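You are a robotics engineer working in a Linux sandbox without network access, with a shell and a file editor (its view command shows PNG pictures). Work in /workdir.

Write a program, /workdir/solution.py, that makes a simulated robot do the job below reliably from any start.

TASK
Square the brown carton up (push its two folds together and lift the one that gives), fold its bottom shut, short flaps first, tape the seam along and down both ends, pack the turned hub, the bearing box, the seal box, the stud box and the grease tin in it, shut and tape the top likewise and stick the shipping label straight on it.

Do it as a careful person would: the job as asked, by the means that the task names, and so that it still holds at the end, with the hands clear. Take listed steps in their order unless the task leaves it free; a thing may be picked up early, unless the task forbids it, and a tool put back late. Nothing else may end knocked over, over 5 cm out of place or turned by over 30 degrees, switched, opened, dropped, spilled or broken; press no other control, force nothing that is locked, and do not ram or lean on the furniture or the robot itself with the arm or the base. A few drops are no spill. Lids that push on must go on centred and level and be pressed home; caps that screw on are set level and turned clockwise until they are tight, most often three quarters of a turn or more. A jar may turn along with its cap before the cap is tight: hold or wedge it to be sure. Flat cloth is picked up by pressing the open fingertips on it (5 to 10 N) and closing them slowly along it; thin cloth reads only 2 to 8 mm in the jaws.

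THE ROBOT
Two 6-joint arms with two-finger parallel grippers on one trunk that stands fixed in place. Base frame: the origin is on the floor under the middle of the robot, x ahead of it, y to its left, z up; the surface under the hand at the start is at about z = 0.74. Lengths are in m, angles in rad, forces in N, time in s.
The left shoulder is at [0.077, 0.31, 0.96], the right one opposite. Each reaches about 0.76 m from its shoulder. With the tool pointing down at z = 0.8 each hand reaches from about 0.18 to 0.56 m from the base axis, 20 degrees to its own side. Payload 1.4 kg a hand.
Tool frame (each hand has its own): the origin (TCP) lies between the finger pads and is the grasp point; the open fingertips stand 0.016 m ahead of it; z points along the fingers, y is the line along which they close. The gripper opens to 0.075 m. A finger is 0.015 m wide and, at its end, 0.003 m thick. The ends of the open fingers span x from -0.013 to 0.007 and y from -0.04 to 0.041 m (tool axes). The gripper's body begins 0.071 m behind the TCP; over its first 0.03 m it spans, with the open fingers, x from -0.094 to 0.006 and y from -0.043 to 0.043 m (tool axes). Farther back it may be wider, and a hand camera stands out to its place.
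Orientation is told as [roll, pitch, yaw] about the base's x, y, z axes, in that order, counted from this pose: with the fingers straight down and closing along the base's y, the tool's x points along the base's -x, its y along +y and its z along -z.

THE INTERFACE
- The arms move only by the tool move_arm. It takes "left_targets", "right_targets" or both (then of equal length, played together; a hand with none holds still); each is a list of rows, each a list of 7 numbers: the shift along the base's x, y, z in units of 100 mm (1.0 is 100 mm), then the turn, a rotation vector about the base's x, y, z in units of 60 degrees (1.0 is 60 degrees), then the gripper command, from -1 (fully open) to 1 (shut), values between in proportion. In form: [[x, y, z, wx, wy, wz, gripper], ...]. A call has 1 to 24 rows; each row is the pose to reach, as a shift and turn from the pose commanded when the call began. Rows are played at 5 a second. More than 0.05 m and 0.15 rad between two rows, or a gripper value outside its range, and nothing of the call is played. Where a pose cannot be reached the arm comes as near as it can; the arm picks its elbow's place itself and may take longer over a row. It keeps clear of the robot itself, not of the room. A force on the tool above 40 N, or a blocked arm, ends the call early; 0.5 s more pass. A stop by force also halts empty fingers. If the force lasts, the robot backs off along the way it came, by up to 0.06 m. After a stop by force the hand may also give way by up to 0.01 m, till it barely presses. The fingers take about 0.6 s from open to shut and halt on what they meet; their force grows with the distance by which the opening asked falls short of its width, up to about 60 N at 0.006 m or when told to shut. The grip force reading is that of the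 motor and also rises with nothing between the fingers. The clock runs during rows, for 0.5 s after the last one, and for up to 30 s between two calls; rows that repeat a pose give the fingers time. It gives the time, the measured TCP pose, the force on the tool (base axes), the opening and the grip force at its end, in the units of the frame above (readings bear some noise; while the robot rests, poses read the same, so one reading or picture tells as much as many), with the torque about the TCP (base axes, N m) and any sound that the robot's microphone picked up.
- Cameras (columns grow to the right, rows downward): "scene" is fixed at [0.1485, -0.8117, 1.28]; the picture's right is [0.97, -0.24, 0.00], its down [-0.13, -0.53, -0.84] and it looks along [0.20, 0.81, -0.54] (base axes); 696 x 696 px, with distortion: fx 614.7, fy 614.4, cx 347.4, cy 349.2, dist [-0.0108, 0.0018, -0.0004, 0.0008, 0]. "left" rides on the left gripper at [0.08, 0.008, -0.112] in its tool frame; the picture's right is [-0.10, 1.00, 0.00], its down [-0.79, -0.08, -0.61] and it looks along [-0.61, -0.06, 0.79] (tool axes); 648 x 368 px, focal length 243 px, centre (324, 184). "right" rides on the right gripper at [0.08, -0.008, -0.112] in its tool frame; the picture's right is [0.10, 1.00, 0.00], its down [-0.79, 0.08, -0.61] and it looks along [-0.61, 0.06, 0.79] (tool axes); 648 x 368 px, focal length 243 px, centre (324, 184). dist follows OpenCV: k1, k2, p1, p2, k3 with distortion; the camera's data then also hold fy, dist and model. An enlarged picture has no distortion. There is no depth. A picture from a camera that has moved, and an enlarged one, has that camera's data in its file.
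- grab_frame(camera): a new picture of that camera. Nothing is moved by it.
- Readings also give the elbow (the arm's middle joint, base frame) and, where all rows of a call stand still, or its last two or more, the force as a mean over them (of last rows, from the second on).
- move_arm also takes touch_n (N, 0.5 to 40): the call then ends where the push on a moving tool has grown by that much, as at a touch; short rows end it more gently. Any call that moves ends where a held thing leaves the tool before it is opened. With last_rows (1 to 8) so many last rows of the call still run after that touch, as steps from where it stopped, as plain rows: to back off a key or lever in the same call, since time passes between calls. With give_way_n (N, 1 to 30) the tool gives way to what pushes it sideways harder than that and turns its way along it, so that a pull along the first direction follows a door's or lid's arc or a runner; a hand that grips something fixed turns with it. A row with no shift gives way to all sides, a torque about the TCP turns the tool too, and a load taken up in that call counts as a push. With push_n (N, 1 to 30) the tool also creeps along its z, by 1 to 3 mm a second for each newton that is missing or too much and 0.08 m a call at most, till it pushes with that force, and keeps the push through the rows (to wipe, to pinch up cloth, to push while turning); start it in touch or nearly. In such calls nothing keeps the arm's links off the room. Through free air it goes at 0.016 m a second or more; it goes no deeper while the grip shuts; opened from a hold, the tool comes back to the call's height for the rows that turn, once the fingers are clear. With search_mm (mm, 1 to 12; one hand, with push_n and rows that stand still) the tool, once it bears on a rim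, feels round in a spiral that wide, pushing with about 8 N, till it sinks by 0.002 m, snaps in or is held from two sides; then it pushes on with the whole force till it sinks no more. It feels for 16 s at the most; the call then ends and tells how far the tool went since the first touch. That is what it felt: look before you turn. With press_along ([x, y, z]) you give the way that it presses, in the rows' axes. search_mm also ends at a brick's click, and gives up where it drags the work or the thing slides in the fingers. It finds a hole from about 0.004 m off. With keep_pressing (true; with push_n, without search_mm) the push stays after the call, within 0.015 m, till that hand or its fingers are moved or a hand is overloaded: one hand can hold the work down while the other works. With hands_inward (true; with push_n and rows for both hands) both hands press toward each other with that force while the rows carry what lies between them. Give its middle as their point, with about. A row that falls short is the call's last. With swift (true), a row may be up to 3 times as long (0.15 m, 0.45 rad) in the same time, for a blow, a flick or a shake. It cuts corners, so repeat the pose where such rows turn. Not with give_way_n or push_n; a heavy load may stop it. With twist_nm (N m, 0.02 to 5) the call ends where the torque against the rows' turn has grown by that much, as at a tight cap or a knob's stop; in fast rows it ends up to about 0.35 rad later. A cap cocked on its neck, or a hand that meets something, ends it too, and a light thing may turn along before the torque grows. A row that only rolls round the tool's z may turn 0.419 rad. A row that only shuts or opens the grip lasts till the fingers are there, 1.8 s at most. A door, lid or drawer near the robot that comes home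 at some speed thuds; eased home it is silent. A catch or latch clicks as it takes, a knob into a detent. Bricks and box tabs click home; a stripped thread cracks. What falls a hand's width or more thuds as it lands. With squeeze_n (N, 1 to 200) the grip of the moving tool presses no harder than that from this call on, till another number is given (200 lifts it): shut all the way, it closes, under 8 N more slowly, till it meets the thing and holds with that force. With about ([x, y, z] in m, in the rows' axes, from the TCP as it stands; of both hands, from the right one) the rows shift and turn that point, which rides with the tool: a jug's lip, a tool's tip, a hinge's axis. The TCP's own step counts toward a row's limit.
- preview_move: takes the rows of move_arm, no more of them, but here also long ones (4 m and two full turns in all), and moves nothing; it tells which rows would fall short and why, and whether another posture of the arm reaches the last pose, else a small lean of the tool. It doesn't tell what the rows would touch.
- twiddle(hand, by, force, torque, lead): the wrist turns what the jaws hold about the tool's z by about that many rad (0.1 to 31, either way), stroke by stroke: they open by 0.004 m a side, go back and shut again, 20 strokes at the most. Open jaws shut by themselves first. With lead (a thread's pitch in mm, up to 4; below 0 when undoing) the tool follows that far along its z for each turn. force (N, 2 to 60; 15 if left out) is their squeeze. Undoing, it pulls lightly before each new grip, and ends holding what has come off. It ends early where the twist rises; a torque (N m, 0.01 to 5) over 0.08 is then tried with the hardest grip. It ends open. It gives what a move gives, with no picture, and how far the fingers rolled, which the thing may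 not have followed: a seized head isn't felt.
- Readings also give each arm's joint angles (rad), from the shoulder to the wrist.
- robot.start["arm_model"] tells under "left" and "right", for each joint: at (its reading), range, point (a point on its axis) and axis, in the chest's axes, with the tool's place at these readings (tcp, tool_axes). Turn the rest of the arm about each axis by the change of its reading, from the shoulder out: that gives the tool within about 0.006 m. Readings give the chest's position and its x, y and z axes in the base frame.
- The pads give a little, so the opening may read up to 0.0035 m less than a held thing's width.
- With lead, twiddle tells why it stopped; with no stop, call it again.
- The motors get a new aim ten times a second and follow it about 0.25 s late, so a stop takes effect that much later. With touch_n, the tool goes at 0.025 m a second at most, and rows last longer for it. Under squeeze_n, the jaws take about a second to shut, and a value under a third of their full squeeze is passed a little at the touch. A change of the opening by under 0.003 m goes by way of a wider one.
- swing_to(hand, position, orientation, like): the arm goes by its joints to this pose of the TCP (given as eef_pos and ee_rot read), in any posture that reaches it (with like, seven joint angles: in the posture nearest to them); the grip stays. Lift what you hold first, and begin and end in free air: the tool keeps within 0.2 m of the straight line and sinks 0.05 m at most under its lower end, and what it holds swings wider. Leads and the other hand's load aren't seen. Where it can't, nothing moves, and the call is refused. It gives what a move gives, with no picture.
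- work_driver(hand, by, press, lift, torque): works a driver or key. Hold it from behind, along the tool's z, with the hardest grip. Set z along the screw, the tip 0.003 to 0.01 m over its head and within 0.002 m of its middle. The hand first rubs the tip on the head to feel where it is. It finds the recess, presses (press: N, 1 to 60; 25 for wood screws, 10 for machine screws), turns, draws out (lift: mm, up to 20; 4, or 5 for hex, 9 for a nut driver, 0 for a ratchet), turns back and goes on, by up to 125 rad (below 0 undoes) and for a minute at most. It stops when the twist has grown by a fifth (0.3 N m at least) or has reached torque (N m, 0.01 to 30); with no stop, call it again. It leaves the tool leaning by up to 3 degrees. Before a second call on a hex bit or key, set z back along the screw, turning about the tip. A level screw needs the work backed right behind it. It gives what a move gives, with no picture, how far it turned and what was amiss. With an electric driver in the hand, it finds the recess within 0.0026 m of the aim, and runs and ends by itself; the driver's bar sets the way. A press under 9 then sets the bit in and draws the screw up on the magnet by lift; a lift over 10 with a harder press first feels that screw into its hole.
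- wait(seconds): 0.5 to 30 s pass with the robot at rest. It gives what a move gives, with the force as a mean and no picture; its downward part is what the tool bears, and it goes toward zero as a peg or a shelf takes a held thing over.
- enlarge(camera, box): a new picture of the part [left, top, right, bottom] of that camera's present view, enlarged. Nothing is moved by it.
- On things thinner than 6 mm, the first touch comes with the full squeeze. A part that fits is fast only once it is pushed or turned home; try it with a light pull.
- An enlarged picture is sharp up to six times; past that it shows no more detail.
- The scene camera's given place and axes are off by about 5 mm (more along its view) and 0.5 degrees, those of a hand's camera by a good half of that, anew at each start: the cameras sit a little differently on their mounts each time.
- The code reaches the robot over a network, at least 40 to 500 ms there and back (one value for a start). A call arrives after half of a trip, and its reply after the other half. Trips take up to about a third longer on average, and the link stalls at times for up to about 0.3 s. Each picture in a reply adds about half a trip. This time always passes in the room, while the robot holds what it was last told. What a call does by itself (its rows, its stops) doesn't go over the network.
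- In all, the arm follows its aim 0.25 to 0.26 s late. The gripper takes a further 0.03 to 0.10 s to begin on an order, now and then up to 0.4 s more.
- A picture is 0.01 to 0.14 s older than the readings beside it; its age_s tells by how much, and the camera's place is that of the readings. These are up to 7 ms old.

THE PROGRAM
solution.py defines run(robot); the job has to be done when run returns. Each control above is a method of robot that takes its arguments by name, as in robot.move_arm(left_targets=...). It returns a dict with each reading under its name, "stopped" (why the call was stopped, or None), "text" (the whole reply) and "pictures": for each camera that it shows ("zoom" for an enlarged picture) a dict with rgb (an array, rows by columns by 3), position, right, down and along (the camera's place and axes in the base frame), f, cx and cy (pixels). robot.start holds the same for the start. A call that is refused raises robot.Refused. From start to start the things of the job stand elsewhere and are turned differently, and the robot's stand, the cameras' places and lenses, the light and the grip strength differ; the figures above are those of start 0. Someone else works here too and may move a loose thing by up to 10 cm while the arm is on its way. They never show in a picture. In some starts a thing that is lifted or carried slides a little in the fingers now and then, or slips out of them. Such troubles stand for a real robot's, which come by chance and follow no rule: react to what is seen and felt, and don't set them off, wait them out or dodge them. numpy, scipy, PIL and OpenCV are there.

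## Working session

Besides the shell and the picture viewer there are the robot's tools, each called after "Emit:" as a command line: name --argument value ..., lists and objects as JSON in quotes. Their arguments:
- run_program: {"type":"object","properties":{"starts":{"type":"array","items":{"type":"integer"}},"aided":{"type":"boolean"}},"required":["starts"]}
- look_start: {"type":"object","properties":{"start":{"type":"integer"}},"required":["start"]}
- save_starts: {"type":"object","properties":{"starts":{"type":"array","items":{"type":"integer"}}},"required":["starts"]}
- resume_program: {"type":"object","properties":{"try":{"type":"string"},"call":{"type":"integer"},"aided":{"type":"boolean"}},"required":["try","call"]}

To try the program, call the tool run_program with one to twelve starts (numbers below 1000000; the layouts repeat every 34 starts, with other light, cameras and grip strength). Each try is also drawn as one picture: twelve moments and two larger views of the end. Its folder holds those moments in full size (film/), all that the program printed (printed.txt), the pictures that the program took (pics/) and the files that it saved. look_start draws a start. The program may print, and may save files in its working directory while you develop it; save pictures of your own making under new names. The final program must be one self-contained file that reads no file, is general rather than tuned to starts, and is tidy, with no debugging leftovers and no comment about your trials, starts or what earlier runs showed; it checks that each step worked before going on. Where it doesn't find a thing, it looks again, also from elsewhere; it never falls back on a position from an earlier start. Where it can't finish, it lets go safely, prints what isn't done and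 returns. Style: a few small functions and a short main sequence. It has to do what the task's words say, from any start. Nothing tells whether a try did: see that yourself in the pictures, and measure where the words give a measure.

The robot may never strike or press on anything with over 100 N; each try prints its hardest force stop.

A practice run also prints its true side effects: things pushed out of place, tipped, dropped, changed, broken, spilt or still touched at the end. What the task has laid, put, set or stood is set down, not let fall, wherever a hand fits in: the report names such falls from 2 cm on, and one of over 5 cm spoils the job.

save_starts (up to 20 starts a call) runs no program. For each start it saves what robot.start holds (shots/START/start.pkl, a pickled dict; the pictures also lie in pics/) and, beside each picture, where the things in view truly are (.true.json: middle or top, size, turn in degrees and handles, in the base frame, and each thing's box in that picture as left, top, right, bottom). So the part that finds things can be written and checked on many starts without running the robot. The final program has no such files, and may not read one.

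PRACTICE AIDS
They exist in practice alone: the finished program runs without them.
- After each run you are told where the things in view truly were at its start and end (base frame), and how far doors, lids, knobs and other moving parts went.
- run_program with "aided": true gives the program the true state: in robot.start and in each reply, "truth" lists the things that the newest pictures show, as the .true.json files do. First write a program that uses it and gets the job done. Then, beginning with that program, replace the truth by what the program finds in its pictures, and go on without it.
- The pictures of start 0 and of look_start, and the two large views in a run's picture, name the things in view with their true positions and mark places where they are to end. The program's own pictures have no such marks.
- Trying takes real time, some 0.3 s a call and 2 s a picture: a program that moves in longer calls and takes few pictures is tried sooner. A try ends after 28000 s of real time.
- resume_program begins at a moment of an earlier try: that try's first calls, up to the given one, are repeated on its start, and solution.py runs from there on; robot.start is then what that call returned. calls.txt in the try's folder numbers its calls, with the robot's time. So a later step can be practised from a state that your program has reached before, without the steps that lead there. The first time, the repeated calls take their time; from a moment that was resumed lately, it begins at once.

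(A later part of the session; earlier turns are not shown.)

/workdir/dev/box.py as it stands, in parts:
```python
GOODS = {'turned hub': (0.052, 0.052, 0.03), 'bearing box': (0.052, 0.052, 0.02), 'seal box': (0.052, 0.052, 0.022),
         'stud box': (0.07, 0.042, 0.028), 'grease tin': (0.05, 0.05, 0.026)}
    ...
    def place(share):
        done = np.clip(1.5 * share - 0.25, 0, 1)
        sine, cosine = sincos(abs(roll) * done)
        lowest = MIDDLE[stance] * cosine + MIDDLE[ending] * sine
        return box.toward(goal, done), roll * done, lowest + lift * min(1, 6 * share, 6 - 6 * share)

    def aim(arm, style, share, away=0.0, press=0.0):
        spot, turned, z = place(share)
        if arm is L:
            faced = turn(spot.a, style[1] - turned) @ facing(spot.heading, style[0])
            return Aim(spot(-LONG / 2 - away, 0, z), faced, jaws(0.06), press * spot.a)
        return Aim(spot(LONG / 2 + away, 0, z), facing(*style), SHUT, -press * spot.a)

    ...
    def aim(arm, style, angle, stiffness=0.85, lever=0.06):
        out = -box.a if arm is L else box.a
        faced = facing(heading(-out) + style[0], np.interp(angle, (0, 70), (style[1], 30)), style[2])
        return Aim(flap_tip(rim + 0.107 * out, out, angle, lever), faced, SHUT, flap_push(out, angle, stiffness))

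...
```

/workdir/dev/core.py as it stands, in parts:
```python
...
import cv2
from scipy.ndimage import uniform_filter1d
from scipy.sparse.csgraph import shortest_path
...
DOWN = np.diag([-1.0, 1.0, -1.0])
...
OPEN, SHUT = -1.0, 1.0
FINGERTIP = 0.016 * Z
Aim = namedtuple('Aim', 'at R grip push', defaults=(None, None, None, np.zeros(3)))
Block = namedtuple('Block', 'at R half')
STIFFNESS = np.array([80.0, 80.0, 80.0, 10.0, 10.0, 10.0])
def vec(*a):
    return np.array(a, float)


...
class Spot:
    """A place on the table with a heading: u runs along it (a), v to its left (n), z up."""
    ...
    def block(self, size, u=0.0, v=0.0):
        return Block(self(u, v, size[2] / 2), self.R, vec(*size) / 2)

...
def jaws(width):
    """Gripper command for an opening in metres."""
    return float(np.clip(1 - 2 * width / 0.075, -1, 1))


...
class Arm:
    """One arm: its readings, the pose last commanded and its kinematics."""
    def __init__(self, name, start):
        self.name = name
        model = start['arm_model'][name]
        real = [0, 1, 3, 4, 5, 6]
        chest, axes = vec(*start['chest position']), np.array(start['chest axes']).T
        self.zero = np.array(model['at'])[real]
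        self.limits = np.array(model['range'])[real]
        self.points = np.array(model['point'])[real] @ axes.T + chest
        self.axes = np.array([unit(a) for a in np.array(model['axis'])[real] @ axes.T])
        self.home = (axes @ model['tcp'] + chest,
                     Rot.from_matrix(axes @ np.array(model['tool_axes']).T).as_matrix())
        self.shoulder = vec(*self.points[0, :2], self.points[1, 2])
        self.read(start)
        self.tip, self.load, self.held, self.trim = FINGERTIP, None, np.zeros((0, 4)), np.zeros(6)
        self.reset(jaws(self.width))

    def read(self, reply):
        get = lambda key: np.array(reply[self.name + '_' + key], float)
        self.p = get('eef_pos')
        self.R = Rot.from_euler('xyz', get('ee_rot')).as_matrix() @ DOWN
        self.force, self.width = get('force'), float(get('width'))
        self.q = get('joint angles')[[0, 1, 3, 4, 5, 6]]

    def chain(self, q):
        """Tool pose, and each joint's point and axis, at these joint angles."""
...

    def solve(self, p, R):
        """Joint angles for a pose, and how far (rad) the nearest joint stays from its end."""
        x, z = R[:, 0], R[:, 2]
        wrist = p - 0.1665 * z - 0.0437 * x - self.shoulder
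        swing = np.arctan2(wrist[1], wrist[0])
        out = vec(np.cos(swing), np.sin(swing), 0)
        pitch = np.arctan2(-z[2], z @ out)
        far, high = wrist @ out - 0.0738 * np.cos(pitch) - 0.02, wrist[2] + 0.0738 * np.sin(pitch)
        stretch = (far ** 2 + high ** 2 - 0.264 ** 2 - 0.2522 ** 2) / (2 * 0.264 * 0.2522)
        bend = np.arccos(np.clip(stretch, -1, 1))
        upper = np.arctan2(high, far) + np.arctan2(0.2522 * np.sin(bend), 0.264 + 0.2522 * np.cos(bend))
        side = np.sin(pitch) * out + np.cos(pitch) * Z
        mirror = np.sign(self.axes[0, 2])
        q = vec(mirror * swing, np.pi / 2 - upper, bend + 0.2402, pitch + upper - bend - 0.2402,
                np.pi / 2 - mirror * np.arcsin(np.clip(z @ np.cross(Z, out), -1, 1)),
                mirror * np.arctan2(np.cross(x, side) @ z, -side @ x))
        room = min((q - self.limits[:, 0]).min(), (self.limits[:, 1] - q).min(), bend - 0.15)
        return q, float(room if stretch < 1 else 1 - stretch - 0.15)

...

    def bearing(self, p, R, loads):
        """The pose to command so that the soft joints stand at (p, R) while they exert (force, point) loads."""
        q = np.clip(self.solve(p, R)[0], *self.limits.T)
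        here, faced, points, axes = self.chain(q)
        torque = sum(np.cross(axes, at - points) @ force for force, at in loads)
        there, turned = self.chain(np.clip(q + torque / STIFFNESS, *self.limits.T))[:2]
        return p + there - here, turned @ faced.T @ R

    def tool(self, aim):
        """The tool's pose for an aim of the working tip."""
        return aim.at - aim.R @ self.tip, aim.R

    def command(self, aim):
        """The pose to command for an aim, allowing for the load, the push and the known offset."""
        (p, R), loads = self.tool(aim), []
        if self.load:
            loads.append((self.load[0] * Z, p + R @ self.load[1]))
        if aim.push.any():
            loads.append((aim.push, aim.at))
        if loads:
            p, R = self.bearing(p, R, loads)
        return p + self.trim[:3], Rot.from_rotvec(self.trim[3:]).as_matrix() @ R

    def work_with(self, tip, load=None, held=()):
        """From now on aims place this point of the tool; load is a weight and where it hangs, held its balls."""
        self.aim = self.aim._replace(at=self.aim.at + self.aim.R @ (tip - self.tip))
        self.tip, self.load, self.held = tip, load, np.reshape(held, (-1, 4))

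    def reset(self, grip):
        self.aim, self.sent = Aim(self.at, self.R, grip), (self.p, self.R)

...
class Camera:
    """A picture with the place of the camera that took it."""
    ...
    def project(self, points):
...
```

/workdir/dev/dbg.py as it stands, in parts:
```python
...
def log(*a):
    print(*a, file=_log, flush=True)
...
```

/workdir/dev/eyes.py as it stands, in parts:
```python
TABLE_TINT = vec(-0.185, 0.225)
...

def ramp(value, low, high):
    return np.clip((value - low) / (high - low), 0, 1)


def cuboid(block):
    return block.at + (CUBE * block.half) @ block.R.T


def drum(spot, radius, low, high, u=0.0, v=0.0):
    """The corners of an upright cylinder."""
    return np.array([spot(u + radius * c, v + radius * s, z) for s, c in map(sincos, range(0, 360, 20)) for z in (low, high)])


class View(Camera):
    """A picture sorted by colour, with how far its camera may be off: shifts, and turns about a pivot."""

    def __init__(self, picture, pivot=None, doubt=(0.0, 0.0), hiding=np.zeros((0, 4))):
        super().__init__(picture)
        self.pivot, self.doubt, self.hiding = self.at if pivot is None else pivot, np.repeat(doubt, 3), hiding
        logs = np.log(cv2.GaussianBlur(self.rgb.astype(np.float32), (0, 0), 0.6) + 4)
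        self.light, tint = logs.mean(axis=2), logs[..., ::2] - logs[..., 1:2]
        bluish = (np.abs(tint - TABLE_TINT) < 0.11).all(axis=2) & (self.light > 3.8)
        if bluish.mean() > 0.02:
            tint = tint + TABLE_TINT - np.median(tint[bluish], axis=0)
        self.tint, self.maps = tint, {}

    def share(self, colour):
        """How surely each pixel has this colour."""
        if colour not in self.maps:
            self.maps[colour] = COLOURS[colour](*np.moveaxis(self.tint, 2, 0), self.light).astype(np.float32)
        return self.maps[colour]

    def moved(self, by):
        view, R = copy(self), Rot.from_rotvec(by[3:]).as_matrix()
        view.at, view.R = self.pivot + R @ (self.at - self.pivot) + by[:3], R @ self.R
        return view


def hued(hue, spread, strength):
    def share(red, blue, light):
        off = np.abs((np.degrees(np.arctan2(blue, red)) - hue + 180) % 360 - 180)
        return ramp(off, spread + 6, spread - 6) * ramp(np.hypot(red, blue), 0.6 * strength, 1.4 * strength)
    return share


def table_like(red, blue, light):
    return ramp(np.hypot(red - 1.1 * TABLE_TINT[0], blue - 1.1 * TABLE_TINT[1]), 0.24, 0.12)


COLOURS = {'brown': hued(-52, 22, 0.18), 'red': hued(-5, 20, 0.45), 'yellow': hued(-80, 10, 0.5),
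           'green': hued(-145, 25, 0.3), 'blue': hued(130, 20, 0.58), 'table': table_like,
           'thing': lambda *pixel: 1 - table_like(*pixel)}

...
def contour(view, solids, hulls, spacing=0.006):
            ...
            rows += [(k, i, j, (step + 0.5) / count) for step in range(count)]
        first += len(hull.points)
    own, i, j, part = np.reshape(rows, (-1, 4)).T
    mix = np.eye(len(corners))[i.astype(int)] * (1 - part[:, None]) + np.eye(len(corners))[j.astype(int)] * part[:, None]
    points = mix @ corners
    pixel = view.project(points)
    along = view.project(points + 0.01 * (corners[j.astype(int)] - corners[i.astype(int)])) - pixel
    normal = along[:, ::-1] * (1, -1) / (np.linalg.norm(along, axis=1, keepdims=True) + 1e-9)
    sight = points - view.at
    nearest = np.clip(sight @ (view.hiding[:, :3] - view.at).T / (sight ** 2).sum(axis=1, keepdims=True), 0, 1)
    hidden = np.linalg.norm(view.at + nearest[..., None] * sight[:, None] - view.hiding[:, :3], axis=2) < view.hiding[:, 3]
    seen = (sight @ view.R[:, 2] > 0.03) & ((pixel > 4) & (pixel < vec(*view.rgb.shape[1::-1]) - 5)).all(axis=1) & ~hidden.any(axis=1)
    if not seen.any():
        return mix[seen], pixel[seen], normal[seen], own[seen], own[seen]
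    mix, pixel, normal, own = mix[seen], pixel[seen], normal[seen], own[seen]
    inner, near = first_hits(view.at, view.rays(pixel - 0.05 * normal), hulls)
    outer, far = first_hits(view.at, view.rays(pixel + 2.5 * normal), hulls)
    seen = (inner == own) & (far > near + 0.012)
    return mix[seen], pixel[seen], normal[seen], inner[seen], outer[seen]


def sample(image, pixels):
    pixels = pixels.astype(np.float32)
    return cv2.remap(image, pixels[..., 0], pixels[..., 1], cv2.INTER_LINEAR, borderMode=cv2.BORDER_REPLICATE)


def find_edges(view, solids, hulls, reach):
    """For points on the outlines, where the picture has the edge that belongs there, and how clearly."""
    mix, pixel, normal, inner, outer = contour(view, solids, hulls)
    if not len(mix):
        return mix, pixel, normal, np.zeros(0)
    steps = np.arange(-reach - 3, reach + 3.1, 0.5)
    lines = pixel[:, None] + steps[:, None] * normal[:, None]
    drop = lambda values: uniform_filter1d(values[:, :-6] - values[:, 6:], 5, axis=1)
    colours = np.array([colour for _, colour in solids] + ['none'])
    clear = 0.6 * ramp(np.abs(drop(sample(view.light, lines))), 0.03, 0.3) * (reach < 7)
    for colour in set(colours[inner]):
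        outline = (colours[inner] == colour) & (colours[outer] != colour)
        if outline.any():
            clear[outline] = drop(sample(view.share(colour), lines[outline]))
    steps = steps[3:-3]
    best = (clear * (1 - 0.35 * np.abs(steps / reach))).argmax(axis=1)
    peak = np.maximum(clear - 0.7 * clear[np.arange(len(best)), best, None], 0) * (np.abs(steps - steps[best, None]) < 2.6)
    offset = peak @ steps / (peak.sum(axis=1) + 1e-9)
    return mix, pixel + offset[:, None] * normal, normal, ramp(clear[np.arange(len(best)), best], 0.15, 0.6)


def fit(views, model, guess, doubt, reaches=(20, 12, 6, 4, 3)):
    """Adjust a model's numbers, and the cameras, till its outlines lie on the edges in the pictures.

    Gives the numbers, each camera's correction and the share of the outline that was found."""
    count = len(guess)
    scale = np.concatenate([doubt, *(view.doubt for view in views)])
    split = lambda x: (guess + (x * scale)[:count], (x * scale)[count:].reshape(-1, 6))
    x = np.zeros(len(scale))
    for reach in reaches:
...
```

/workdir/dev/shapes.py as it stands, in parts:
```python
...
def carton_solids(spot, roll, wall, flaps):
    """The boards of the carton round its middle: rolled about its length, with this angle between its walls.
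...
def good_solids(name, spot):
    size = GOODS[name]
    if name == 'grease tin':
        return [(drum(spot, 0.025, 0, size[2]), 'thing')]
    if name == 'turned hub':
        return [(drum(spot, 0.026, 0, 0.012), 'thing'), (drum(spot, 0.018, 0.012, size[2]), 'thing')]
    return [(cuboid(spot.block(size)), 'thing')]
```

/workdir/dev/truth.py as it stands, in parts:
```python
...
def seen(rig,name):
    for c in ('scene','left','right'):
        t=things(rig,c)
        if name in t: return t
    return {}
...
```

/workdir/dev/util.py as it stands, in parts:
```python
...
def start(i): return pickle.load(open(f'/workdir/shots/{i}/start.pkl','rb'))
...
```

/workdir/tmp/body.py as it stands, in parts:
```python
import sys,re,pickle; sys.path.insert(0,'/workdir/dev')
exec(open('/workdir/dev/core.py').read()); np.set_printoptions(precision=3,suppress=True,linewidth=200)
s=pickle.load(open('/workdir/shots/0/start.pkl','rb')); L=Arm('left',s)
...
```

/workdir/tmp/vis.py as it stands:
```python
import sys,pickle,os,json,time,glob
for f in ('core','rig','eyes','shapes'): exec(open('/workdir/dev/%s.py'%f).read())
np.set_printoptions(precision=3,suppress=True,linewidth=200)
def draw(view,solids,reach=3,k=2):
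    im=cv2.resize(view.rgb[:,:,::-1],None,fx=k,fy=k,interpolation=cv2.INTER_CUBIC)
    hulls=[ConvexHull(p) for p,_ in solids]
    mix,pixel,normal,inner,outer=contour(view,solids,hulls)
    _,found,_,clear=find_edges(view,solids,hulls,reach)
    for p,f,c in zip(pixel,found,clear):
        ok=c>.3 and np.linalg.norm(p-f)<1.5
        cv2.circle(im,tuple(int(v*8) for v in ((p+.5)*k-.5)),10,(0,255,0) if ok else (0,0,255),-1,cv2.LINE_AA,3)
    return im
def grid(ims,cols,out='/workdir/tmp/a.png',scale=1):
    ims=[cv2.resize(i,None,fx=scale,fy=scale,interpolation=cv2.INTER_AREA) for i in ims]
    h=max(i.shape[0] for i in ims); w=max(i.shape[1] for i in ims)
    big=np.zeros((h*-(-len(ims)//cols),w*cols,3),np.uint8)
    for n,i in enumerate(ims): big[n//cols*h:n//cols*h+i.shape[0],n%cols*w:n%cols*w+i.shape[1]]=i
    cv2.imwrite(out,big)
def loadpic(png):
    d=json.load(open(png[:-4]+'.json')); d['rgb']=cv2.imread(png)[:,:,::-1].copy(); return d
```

```bash
cd /workdir
python3 - <<'E'
import re
s=open('dev/core.py').read()
s=s.replace('''        self.read(start)
        self.tip,''','''        self.offset = np.zeros(6)
        self.read(start)
        self.tip,''')
s=s.replace('''        self.p = get('eef_pos')
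        self.R = Rot.from_euler('xyz', get('ee_rot')).as_matrix() @ DOWN
        self.force, self.width = get('force'), float(get('width'))
        self.q = get('joint angles')[[0, 1, 3, 4, 5, 6]]
''','''        self.told = get('eef_pos'), Rot.from_euler('xyz', get('ee_rot')).as_matrix() @ DOWN
        self.force, self.width = get('force'), float(get('width'))
        self.q = get('joint angles')[[0, 1, 3, 4, 5, 6]]
        self.p, self.R = self.turned(*self.told, self.q, self.offset)
''')
s=s.replace('''    def solve(self, p, R):''','''    def turned(self, p, R, q, by):
        """A pose near the joint angles q, after the joints have turned by so much."""
        (here, faced), (there, turned) = self.chain(q)[:2], self.chain(q + by)[:2]
        return p + there - here, turned @ faced.T @ R

    def solve(self, p, R):''')
a=s.index('    def bearing'); b=s.index('    def tool(')
s=s[:a]+s[b:]
a=s.index('    def command'); b=s.index('    def work_with')
s=s[:a]+'''    def command(self, aim):
        """The pose to command for an aim, allowing for the joints' offsets and how they give under load and push."""
        p, R = self.tool(aim)
        q = np.clip(self.solve(p, R)[0], *self.limits.T)
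        points, axes = self.chain(q)[2:]
        loads = ((self.load[0] * Z, p + R @ self.load[1]), (aim.push, aim.at))
        torque = sum(np.cross(axes, at - points) @ force for force, at in loads)
        p, R = self.turned(p, R, q, np.clip(q + torque / STIFFNESS - self.offset, *self.limits.T) - q)
        return p + self.trim[:3], Rot.from_rotvec(self.trim[3:]).as_matrix() @ R

'''+s[b:]
s=s.replace("load=None, held=()","load=NO_LOAD, held=()").replace("FINGERTIP, None, np.zeros((0, 4))","FINGERTIP, NO_LOAD, np.zeros((0, 4))")
s=s.replace("FINGERTIP = 0.016 * Z\n","FINGERTIP, NO_LOAD = 0.016 * Z, (0.0, np.zeros(3))\n")
s=s.replace("Aim(self.at, self.R, grip), (self.p, self.R)","Aim(self.at, self.R, grip), self.told")
open('dev/core.py','w').write(s)

s=open('dev/eyes.py').read()
a=s.index('class View'); b=s.index('def hued')
s=s[:a]+'''class View(Camera):
    """A picture sorted by colour, with the part that the robot leaves open and the ways its camera may be off."""

    def __init__(self, picture, pivot, basis, doubt):
        super().__init__(picture)
        self.pivot, self.basis, self.doubt = pivot, basis, np.repeat(doubt, 3)
        logs = np.log(cv2.GaussianBlur(self.rgb.astype(np.float32), (0, 0), 0.6) + 4)
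        self.light, tint = logs.mean(axis=2), logs[..., ::2] - logs[..., 1:2]
        bluish = (np.abs(tint - TABLE_TINT) < 0.11).all(axis=2) & (self.light > 3.8)
        if bluish.mean() > 0.02:
            tint = tint + TABLE_TINT - np.median(tint[bluish], axis=0)
        self.tint, self.maps, self.open = tint, {}, np.pad(np.ones_like(self.light)[3:-3, 3:-3], 3)

    def hide(self, points):
        """Leave out what lies behind the hull of these points."""
        points = points[(points - self.at) @ self.R[:, 2] > 0.02]
        if len(points) > 2:
            cv2.fillConvexPoly(self.open, cv2.convexHull(self.project(points).astype(np.int32)), 0)

    def share(self, colour):
        """How surely each pixel has this colour."""
        if colour not in self.maps:
            self.maps[colour] = COLOURS[colour](*np.moveaxis(self.tint, 2, 0), self.light).astype(np.float32)
        return self.maps[colour]

    def sees(self, points):
        return sample(self.open, self.project(points)) * ((points - self.at) @ self.R[:, 2] > 0.03)

    def moved(self, by):
        view, R = copy(self), Rot.from_rotvec(by[3:]).as_matrix()
        view.at, view.R, view.pivot = self.pivot + R @ (self.at - self.pivot) + by[:3], R @ self.R, self.pivot + by[:3]
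        return view


'''+s[b:]
a=s.index('    sight = points'); b=s.index('    if not seen.any()')
s=s[:a]+"    seen = view.sees(points) > 0.5\n"+s[b:]
s=s.replace('''    pixels = pixels.astype(np.float32)
    return cv2.remap(image, pixels[..., 0], pixels[..., 1], cv2.INTER_LINEAR, borderMode=cv2.BORDER_REPLICATE)''','''    return map_coordinates(image, (pixels[..., 1], pixels[..., 0]), order=1, mode='nearest')''')
s=s.replace("    steps = steps[3:-3]\n","    clear, steps = clear * sample(view.open, lines)[:, 3:-3], steps[3:-3]\n")
a=s.index('def fit(')
s=s[:a]+'''def fit(views, model, guess, doubt, reaches=(20, 12, 6, 4, 3), shared=0.0):
    """Adjust a model's numbers, and the cameras, till its outlines lie on the edges in the pictures.

    Gives the numbers, their spread, the share of the outline that was found and the cameras' shared errors."""
    count = len(guess)
    lift = np.hstack([np.vstack([view.basis for view in views]) * shared,
                      np.diag(np.concatenate([view.doubt for view in views]))]).reshape(len(views), 6, -1)
    x = np.zeros(count + lift.shape[2])
    for reach in reaches:
        numbers, moves = guess + doubt * x[:count], lift @ x[count:]
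        solids = model(numbers)
        hulls = [ConvexHull(points) for points, _ in solids]
        edges = [find_edges(view.moved(move), solids, hulls, reach) for view, move in zip(views, moves)]
        clear = np.concatenate([edge[3] for edge in edges])

        def misses(solids, moves):
            corners = np.vstack([points for points, _ in solids])
            return np.concatenate([((view.moved(move).project(mix @ corners) - found) * normal).sum(axis=1)
                                   for view, move, (mix, found, normal, _) in zip(views, moves, edges)])

        miss = misses(solids, moves)
        by_number = [(misses(model(numbers + step), moves) - miss) * 100 for step in np.diag(doubt) / 100]
        by_move = [(misses(solids, moves + step) - miss) * 1e4 for step in np.eye(6) / 1e4]
        by_move = np.einsum('kn,nkj->jn', by_move, np.repeat(lift, [len(edge[3]) for edge in edges], axis=0))
        slope, step = np.vstack([*by_number, by_move]), np.zeros(len(x))
        for width in np.geomspace(reach, reach / 4, 6):
            weight = clear / (1 + ((miss + step @ slope) / width) ** 2) ** 2 / (2 + reach ** 2 / 4)
            spread = np.linalg.inv((slope * weight) @ slope.T + np.eye(len(x)))
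            step = -spread @ ((slope * weight) @ miss + x)
        x = x + step
    found = clear * (np.abs(miss + step @ slope) < 2)
    return Fit(guess + doubt * x[:count], doubt * np.sqrt(np.diag(spread)[:count]), found.sum() / (len(found) + 10),
               shared * x[count:count + len(CAMERA_DOUBT)], lift @ x[count:])
'''
s=s.replace("CUBE =","""Fit = namedtuple('Fit', 'numbers spread quality errors moves')
CAMERA_DOUBT = np.r_[np.tile([0.01, 0.012, 0.015, 0.04, 0.03, 0.04] + [0.002] * 3 + [0.004] * 3, 2), [0.006] * 3, [0.009] * 3]
CUBE =""")
s+='''

class Eyes:
    """The three cameras, with what is known of their errors: each arm's joints and mount, and the fixed one's place."""

    def __init__(self, robot, arms):
        self.robot, self.arms, self.errors = robot, arms, np.zeros(len(CAMERA_DOUBT))
        self.scene = Camera(robot.start['pictures']['scene'])

    def view(self, picture, holder=None):
        basis, at = np.zeros((6, len(self.errors))), np.array(picture['position'], float)
        if holder:
            points, axes = holder.chain(holder.q)[2:]
            pivot, R = holder.told
            first = 12 * self.arms.index(holder)
            basis[:3, first:first + 12] = np.vstack([np.cross(axes, pivot - points), R.T, np.cross(R.T, pivot - at)]).T
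            basis[3:, first:first + 12] = np.vstack([axes, np.zeros((3, 3)), R.T]).T
            view = View(picture, pivot, basis, (0.0015, 0.006))
            for side in (1, -1):
                view.hide(pivot + (FINGER * (1, side, 1) + side * holder.width / 2 * Y) @ R.T)
            view.hide(pivot + cuboid(PALM) @ R.T)
        else:
            basis[:, 24:] = np.eye(6)
            view = View(picture, at, basis, (0.0005, 0.0005))
        view = view.moved(basis @ self.errors)
        for arm in self.arms:
            balls = arm.held if arm is holder else arm.balls(arm.q, jaws(arm.width))
            for ball in np.c_[arm.p + balls[:, :3] @ arm.R.T, balls[:, 3]] if arm is holder else balls:
                view.hide(ball[:3] + 1.1 * ball[3] * BALL)
        return view

    def hand(self, arm):
        return self.view(self.robot.grab_frame(camera=arm.name)['pictures'][arm.name], arm)

    def close_up(self, at, size=0.5):
        """The fixed camera's view of a place, enlarged."""
        whole = vec(*self.scene.rgb.shape[1::-1])
        half = np.minimum(whole / whole.max() * size / 2 * self.scene.K[0, 0] / np.linalg.norm(at - self.scene.at), whole / 2)
        middle = np.clip(self.scene.project(at), half, whole - half)
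        box = [int(v) for v in (*(middle - half), *(middle + half))]
        return self.view(self.robot.enlarge(camera='scene', box=box)['pictures']['zoom'])

    def learn(self, errors, views):
        """Take over newly found errors; gives the views set right."""
        self.errors = self.errors + errors
        for k, arm in enumerate(self.arms):
            arm.offset = self.errors[12 * k:12 * k + 6]
        return [view.moved(view.basis @ errors) for view in views]
'''
s=s.replace("def ramp(","""BALL = np.array([v / np.linalg.norm(v) for v in np.mgrid[-1:2, -1:2, -1:2].reshape(3, -1).T if v.any()])
FINGER = np.array([(0.008, -0.002, 0.019), (-0.012, -0.002, 0.019), (0.008, 0.005, 0.019), (0.008, -0.002, -0.07),
                   (0.008, 0.028, -0.05), (-0.075, -0.002, -0.065), (-0.075, 0.03, -0.065)])
PALM = Block(vec(-0.044, 0, -0.085), np.eye(3), vec(0.052, 0.056, 0.018))


def ramp(""",1).replace("float)\n\n\nBALL","float)\nBALL")
open('dev/eyes.py','w').write(s)
s=open('dev/core.py').read()
s=s.replace("import uniform_filter1d","import map_coordinates, uniform_filter1d")
open('dev/core.py','w').write(s)
E
cat > tmp/cal3.py <<'E'
exec(open('/workdir/tmp/vis.py').read())
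ref=pickle.load(open('tmp/cal1.pkl','rb'))
rng=np.random.default_rng(0)
for s in (59,7):
    out,st=pickle.load(open('runs/046_start%d/cal.pkl'%s,'rb'))
    class Rb: start=st
    arms=(Arm('left',st),Arm('right',st)); eyes=Eyes(Rb,arms)
    T={}
    for o in out: T.update({t['name']:t for t in o[7]})
    c=T['brown carton']; sp=Spot(c['centre'],c['yaw']); sp=Spot(sp(.075),sp.heading)
    g=np.r_[sp.at[:2],sp.heading,np.concatenate([[*T[k]['centre'][:2],T[k]['yaw']] for k in GOODS])]
    def model(x):
        so=carton_solids(Spot(x,x[2]),0,2,np.zeros(8))
        for k,v in zip(GOODS,x[3:].reshape(-1,3)): so+=good_solids(k,Spot(v,v[2]))
        return so
    views=[]
    sv=eyes.view(st['pictures']['scene'])
    for name,q,p,R,F,M,pic,tr,qc in out:
        arm=arms[name=='right']; arm.q,arm.told,arm.p,arm.R=q,(p,R),p,R
        eyes.arms=arms; o=arms[name=='left']; oq=o.q; o.q=o.zero+vec(0,-1,0,0,0,0)
        views.append(eyes.view(pic,arm)); o.q=oq
    if s==59: grid([np.uint8(v.rgb[:,:,::-1]*(.5+.5*v.open[...,None])+60*(1-v.open[...,None])) for v in (views[0],views[25],sv)],3)
    for n,full in ((2,1),(4,0),(4,1),(4,1),(8,1)):
        pick=list(rng.choice(22,n,False))+list(22+rng.choice(22,n,False)); t0=time.time()
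        m=model if full else (lambda x:carton_solids(Spot(x,x[2]),0,2,np.zeros(8)))
        g0=(g+np.tile([.008,-.006,2],6))[:18 if full else 3]
        f=fit([views[i] for i in pick]+[sv],m,g0,np.tile([.03,.03,10],len(g0)//3),(30,20,12,8,5,3,3),CAMERA_DOUBT)
        e=np.array([v.basis@f.errors-r[7] for v,r in zip(views,ref[s][0]) if r[8]>.6])
        print(s,n,full,'q%.2f t%.1f'%(f.quality,time.time()-t0),'carton err',((f.numbers-g[:len(g0)])[:3]*(1000,1000,1)).round(1),'mean',(e.mean(0)[:3]*1000).round(1),np.degrees(e.mean(0)[3:]).round(1),'sd',(e.std(0)[:3]*1000).round(1),np.degrees(e.std(0)[3:]).round(2),np.degrees(f.errors[[0,1,2,3,4,5,12,13,14,15,16,17]]).round(1))
E
python3 tmp/cal3.py
```

```text
59 2 1 q0.91 t0.8 carton err [ 2.  -1.   0.2] mean [ 2.3  0.  -0.4] [0.  0.  0.1] sd [2.5 2.2 2.1] [0.51 0.39 0.21] [-0.6  0.6  0.4  0.1  0.   2.2  0.1  0.1  0.4 -1.5  0.8  1.4]
59 4 0 q0.98 t0.6 carton err [ 1.8 -0.3  0.7] mean [ 1.9 -0.3  1. ] [0.1 0.4 0.4] sd [2.  1.8 2. ] [0.38 0.37 0.15] [-0.6  0.6  0.   0.6 -0.5  2.6 -0.1  0.   0.6 -1.6 -0.1  1.1]
59 4 1 q0.88 t1.2 carton err [-0.3 -0.9  0.6] mean [ 0.6 -0.6  1. ] [-0.2  0.6  0.2] sd [1.9 1.5 2.1] [0.3  0.4  0.17] [-0.7  0.5  0.2  0.7 -0.5  2.5  0.1 -0.1  0.5 -0.8  0.5  1.3]
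59 4 1 q0.88 t1.2 carton err [ 3.3 -0.1  0.7] mean [ 1.9 -0.1  1.3] [0.1 0.3 0.5] sd [1.9 1.9 2. ] [0.32 0.34 0.16] [-0.5  0.6  0.   0.6 -0.3  2.8  0.1  0.2  0.6 -1.7  0.2  1.2]
59 8 1 q0.89 t2.5 carton err [ 1.7 -0.2  0.5] mean [ 1.6 -0.5  1.7] [0.  0.3 0.2] sd [1.7 1.7 2. ] [0.3  0.34 0.16] [-0.6  0.6  0.   0.7 -0.5  2.4  0.  -0.2  0.4 -1.2  0.2  1.4]
7 2 1 q0.90 t0.7 carton err [-0.4  0.5 -0.3] mean [-1.  -0.6 -0.1] [ 0.1 -0.6 -0.2] sd [3.3 2.1 2.2] [0.54 0.54 0.28] [ 0.1  0.7  0.5  1.   0.4 -2.2  0.2 -0.   0.3 -0.5  0.6  1. ]
7 4 0 q0.97 t0.5 carton err [-4.9  0.7 -0.2] mean [-4.   0.1  1.7] [ 0.3  0.4 -0.3] sd [2.7 2.4 2.3] [0.37 0.67 0.24] [-0.3  0.6  0.1  2.  -0.1 -2.5 -0.3  0.  -0.2  1.1 -0.5  1.1]
7 4 1 q0.91 t1.4 carton err [-3.7  1.6  0.1] mean [-4.3  2.2  0.3] [-0.   0.3  0.2] sd [1.8 2.2 2.1] [0.4  0.59 0.24] [-0.7  0.5  0.4  1.7 -0.4 -2.4  0.4  0.1  0.   0.8 -0.1  1.1]
7 4 1 q0.91 t1.2 carton err [-3.6  1.4  0.1] mean [-3.7  1.5  0.7] [0.  0.1 0.1] sd [2.6 1.8 2. ] [0.39 0.57 0.24] [-0.3  0.6  0.4  1.5 -0.1 -2.2  0.2  0.2 -0.   0.6 -0.   1. ]
7 8 1 q0.90 t2.3 carton err [-3.7  1.7  0.3] mean [-4.7  1.6  1.1] [0.2 0.2 0.3] sd [1.6 2.  2.1] [0.42 0.45 0.25] [-0.5  0.7  0.1  2.1 -0.2 -2.2  0.2 -0.3  0.7 -0.  -0.2  0.7]
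```

View /workdir/tmp/a.png

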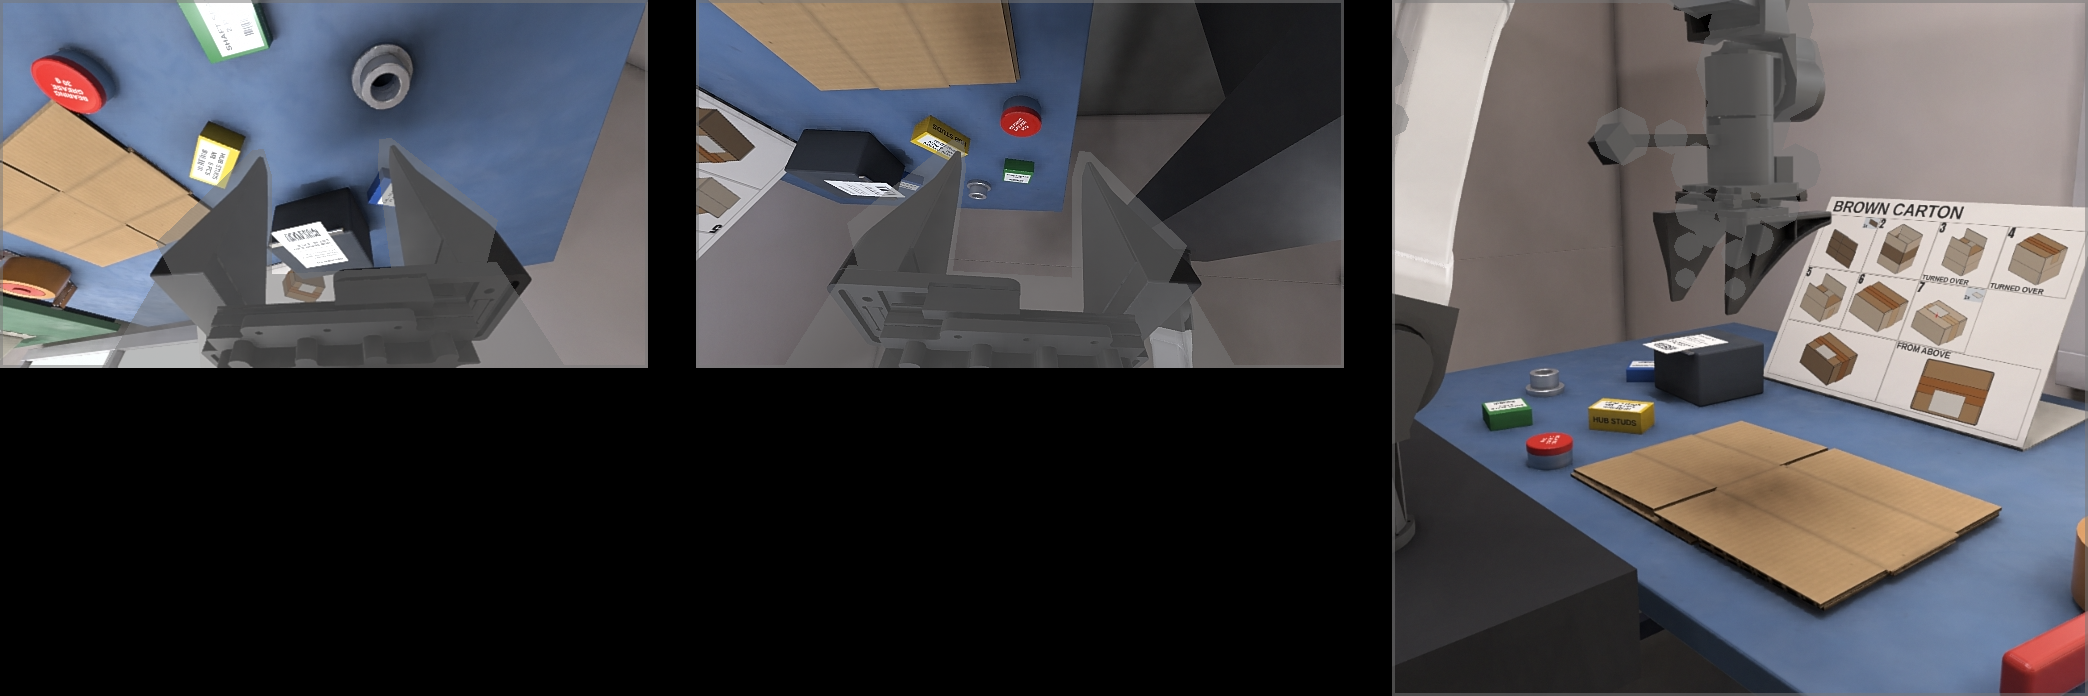

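```bash
cd /workdir && cat >> dev/shapes.py <<'E'


def gun_solids():
    """The tape gun in its own axes: its length along x, its roll's axis along z."""
    origin = Spot((0, 0), 0)
    parts = [(drum(origin, 0.054, -0.022, 0.026, 0.037, 0.0085), 'brown'),
             (drum(origin, 0.036, -0.022, 0.027, 0.037, 0.0085), 'red'),
             (drum(origin, 0.012, -0.023, 0.025, 0.1415, -0.0505), 'thing'),
             (cuboid(Block(origin(-0.094, -0.017, 0.001), origin.R, vec(0.0595, 0.01, 0.016))), 'red')]
    return [(points - origin.at, colour) for points, colour in parts]


def placed(solids, at, R):
    return [(at + points @ R.T, colour) for points, colour in solids]


def label_solids(spot):
    """The label, and the feeder that it juts out of."""
    return [(cuboid(Block(spot(0, 0, 0.0745), spot.R, vec(0.05, 0.032, 0.0005))), 'white'),
            (cuboid(spot.block((0.118, 0.12, 0.074), 0.033)), 'dark')]
E
python3 - <<'E'
s=open('/workdir/dev/eyes.py').read()
s=s.replace("""'thing': lambda *pixel: 1 - table_like(*pixel)}""","""'thing': lambda *pixel: 1 - table_like(*pixel),
           'white': lambda red, blue, light: ramp(np.hypot(red, blue), 0.22, 0.12) * ramp(light, 0.15, 0.5),
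           'dark': lambda red, blue, light: ramp(light, -0.25, -0.65)}""")
s=s.replace("""        if bluish.mean() > 0.02:
            tint = tint + TABLE_TINT - np.median(tint[bluish], axis=0)
""","""        if bluish.mean() > 0.02:
            tint = tint + TABLE_TINT - np.median(tint[bluish], axis=0)
        self.light -= np.median(self.light[bluish]) if bluish.mean() > 0.02 else 4.6
""")
open('/workdir/dev/eyes.py','w').write(s)
E
cat > tmp/cal4.py <<'E'
exec(open('/workdir/tmp/vis.py').read())
ref=pickle.load(open('tmp/cal1.pkl','rb'))
cands={}
for s in (59,7,93):
    out,st=pickle.load(open('runs/046_start%d/cal.pkl'%s,'rb'))
    T={}
    for o in out: T.update({t['name']:t for t in o[7]})
    for (name,q,p,R,F,M,pic,tr,qc),r in zip(out,ref[s][0]):
        if r[8]<.65: continue
        v=View(pic,p,np.zeros((6,30)),(0,0)).moved(r[7])
        for k in ('red tape gun','turned hub','grease tin','shipping label'):
            c=np.array(T[k]['centre']); uv=v.project(c); d=np.linalg.norm(c-v.at)
            if (c-v.at)@v.R[:,2]>0 and 60<uv[0]<590 and 40<uv[1]<(150 if 150<uv[0]<530 else 300):
                sp=Spot(c,T[k]['yaw'])
                so=placed(gun_solids(),sp(0,0,.028),sp.R) if 'gun' in k else label_solids(Spot(c,sp.heading+90)) if 'label' in k else good_solids(k,sp)
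                cands.setdefault(k,[]).append((d,v,so,uv))
ims=[]
for k,c in cands.items():
    c.sort(key=lambda t:t[0])
    for d,v,so,uv in c[:6:2]:
        r=int((.17 if 'gun' in k else .11 if 'label' in k else .055)*243/d); kk=max(2,round(200/r))
        im=np.pad(draw(v,so,3,kk),((1000,1000),(1000,1000),(0,0))); x,y=(uv*kk).astype(int)+1000
        ims.append(cv2.resize(im[y-r*kk:y+r*kk,x-r*kk:x+r*kk],(400,400)))
grid(ims,4)
E
python3 tmp/cal4.py
```

```text
(no output)
```

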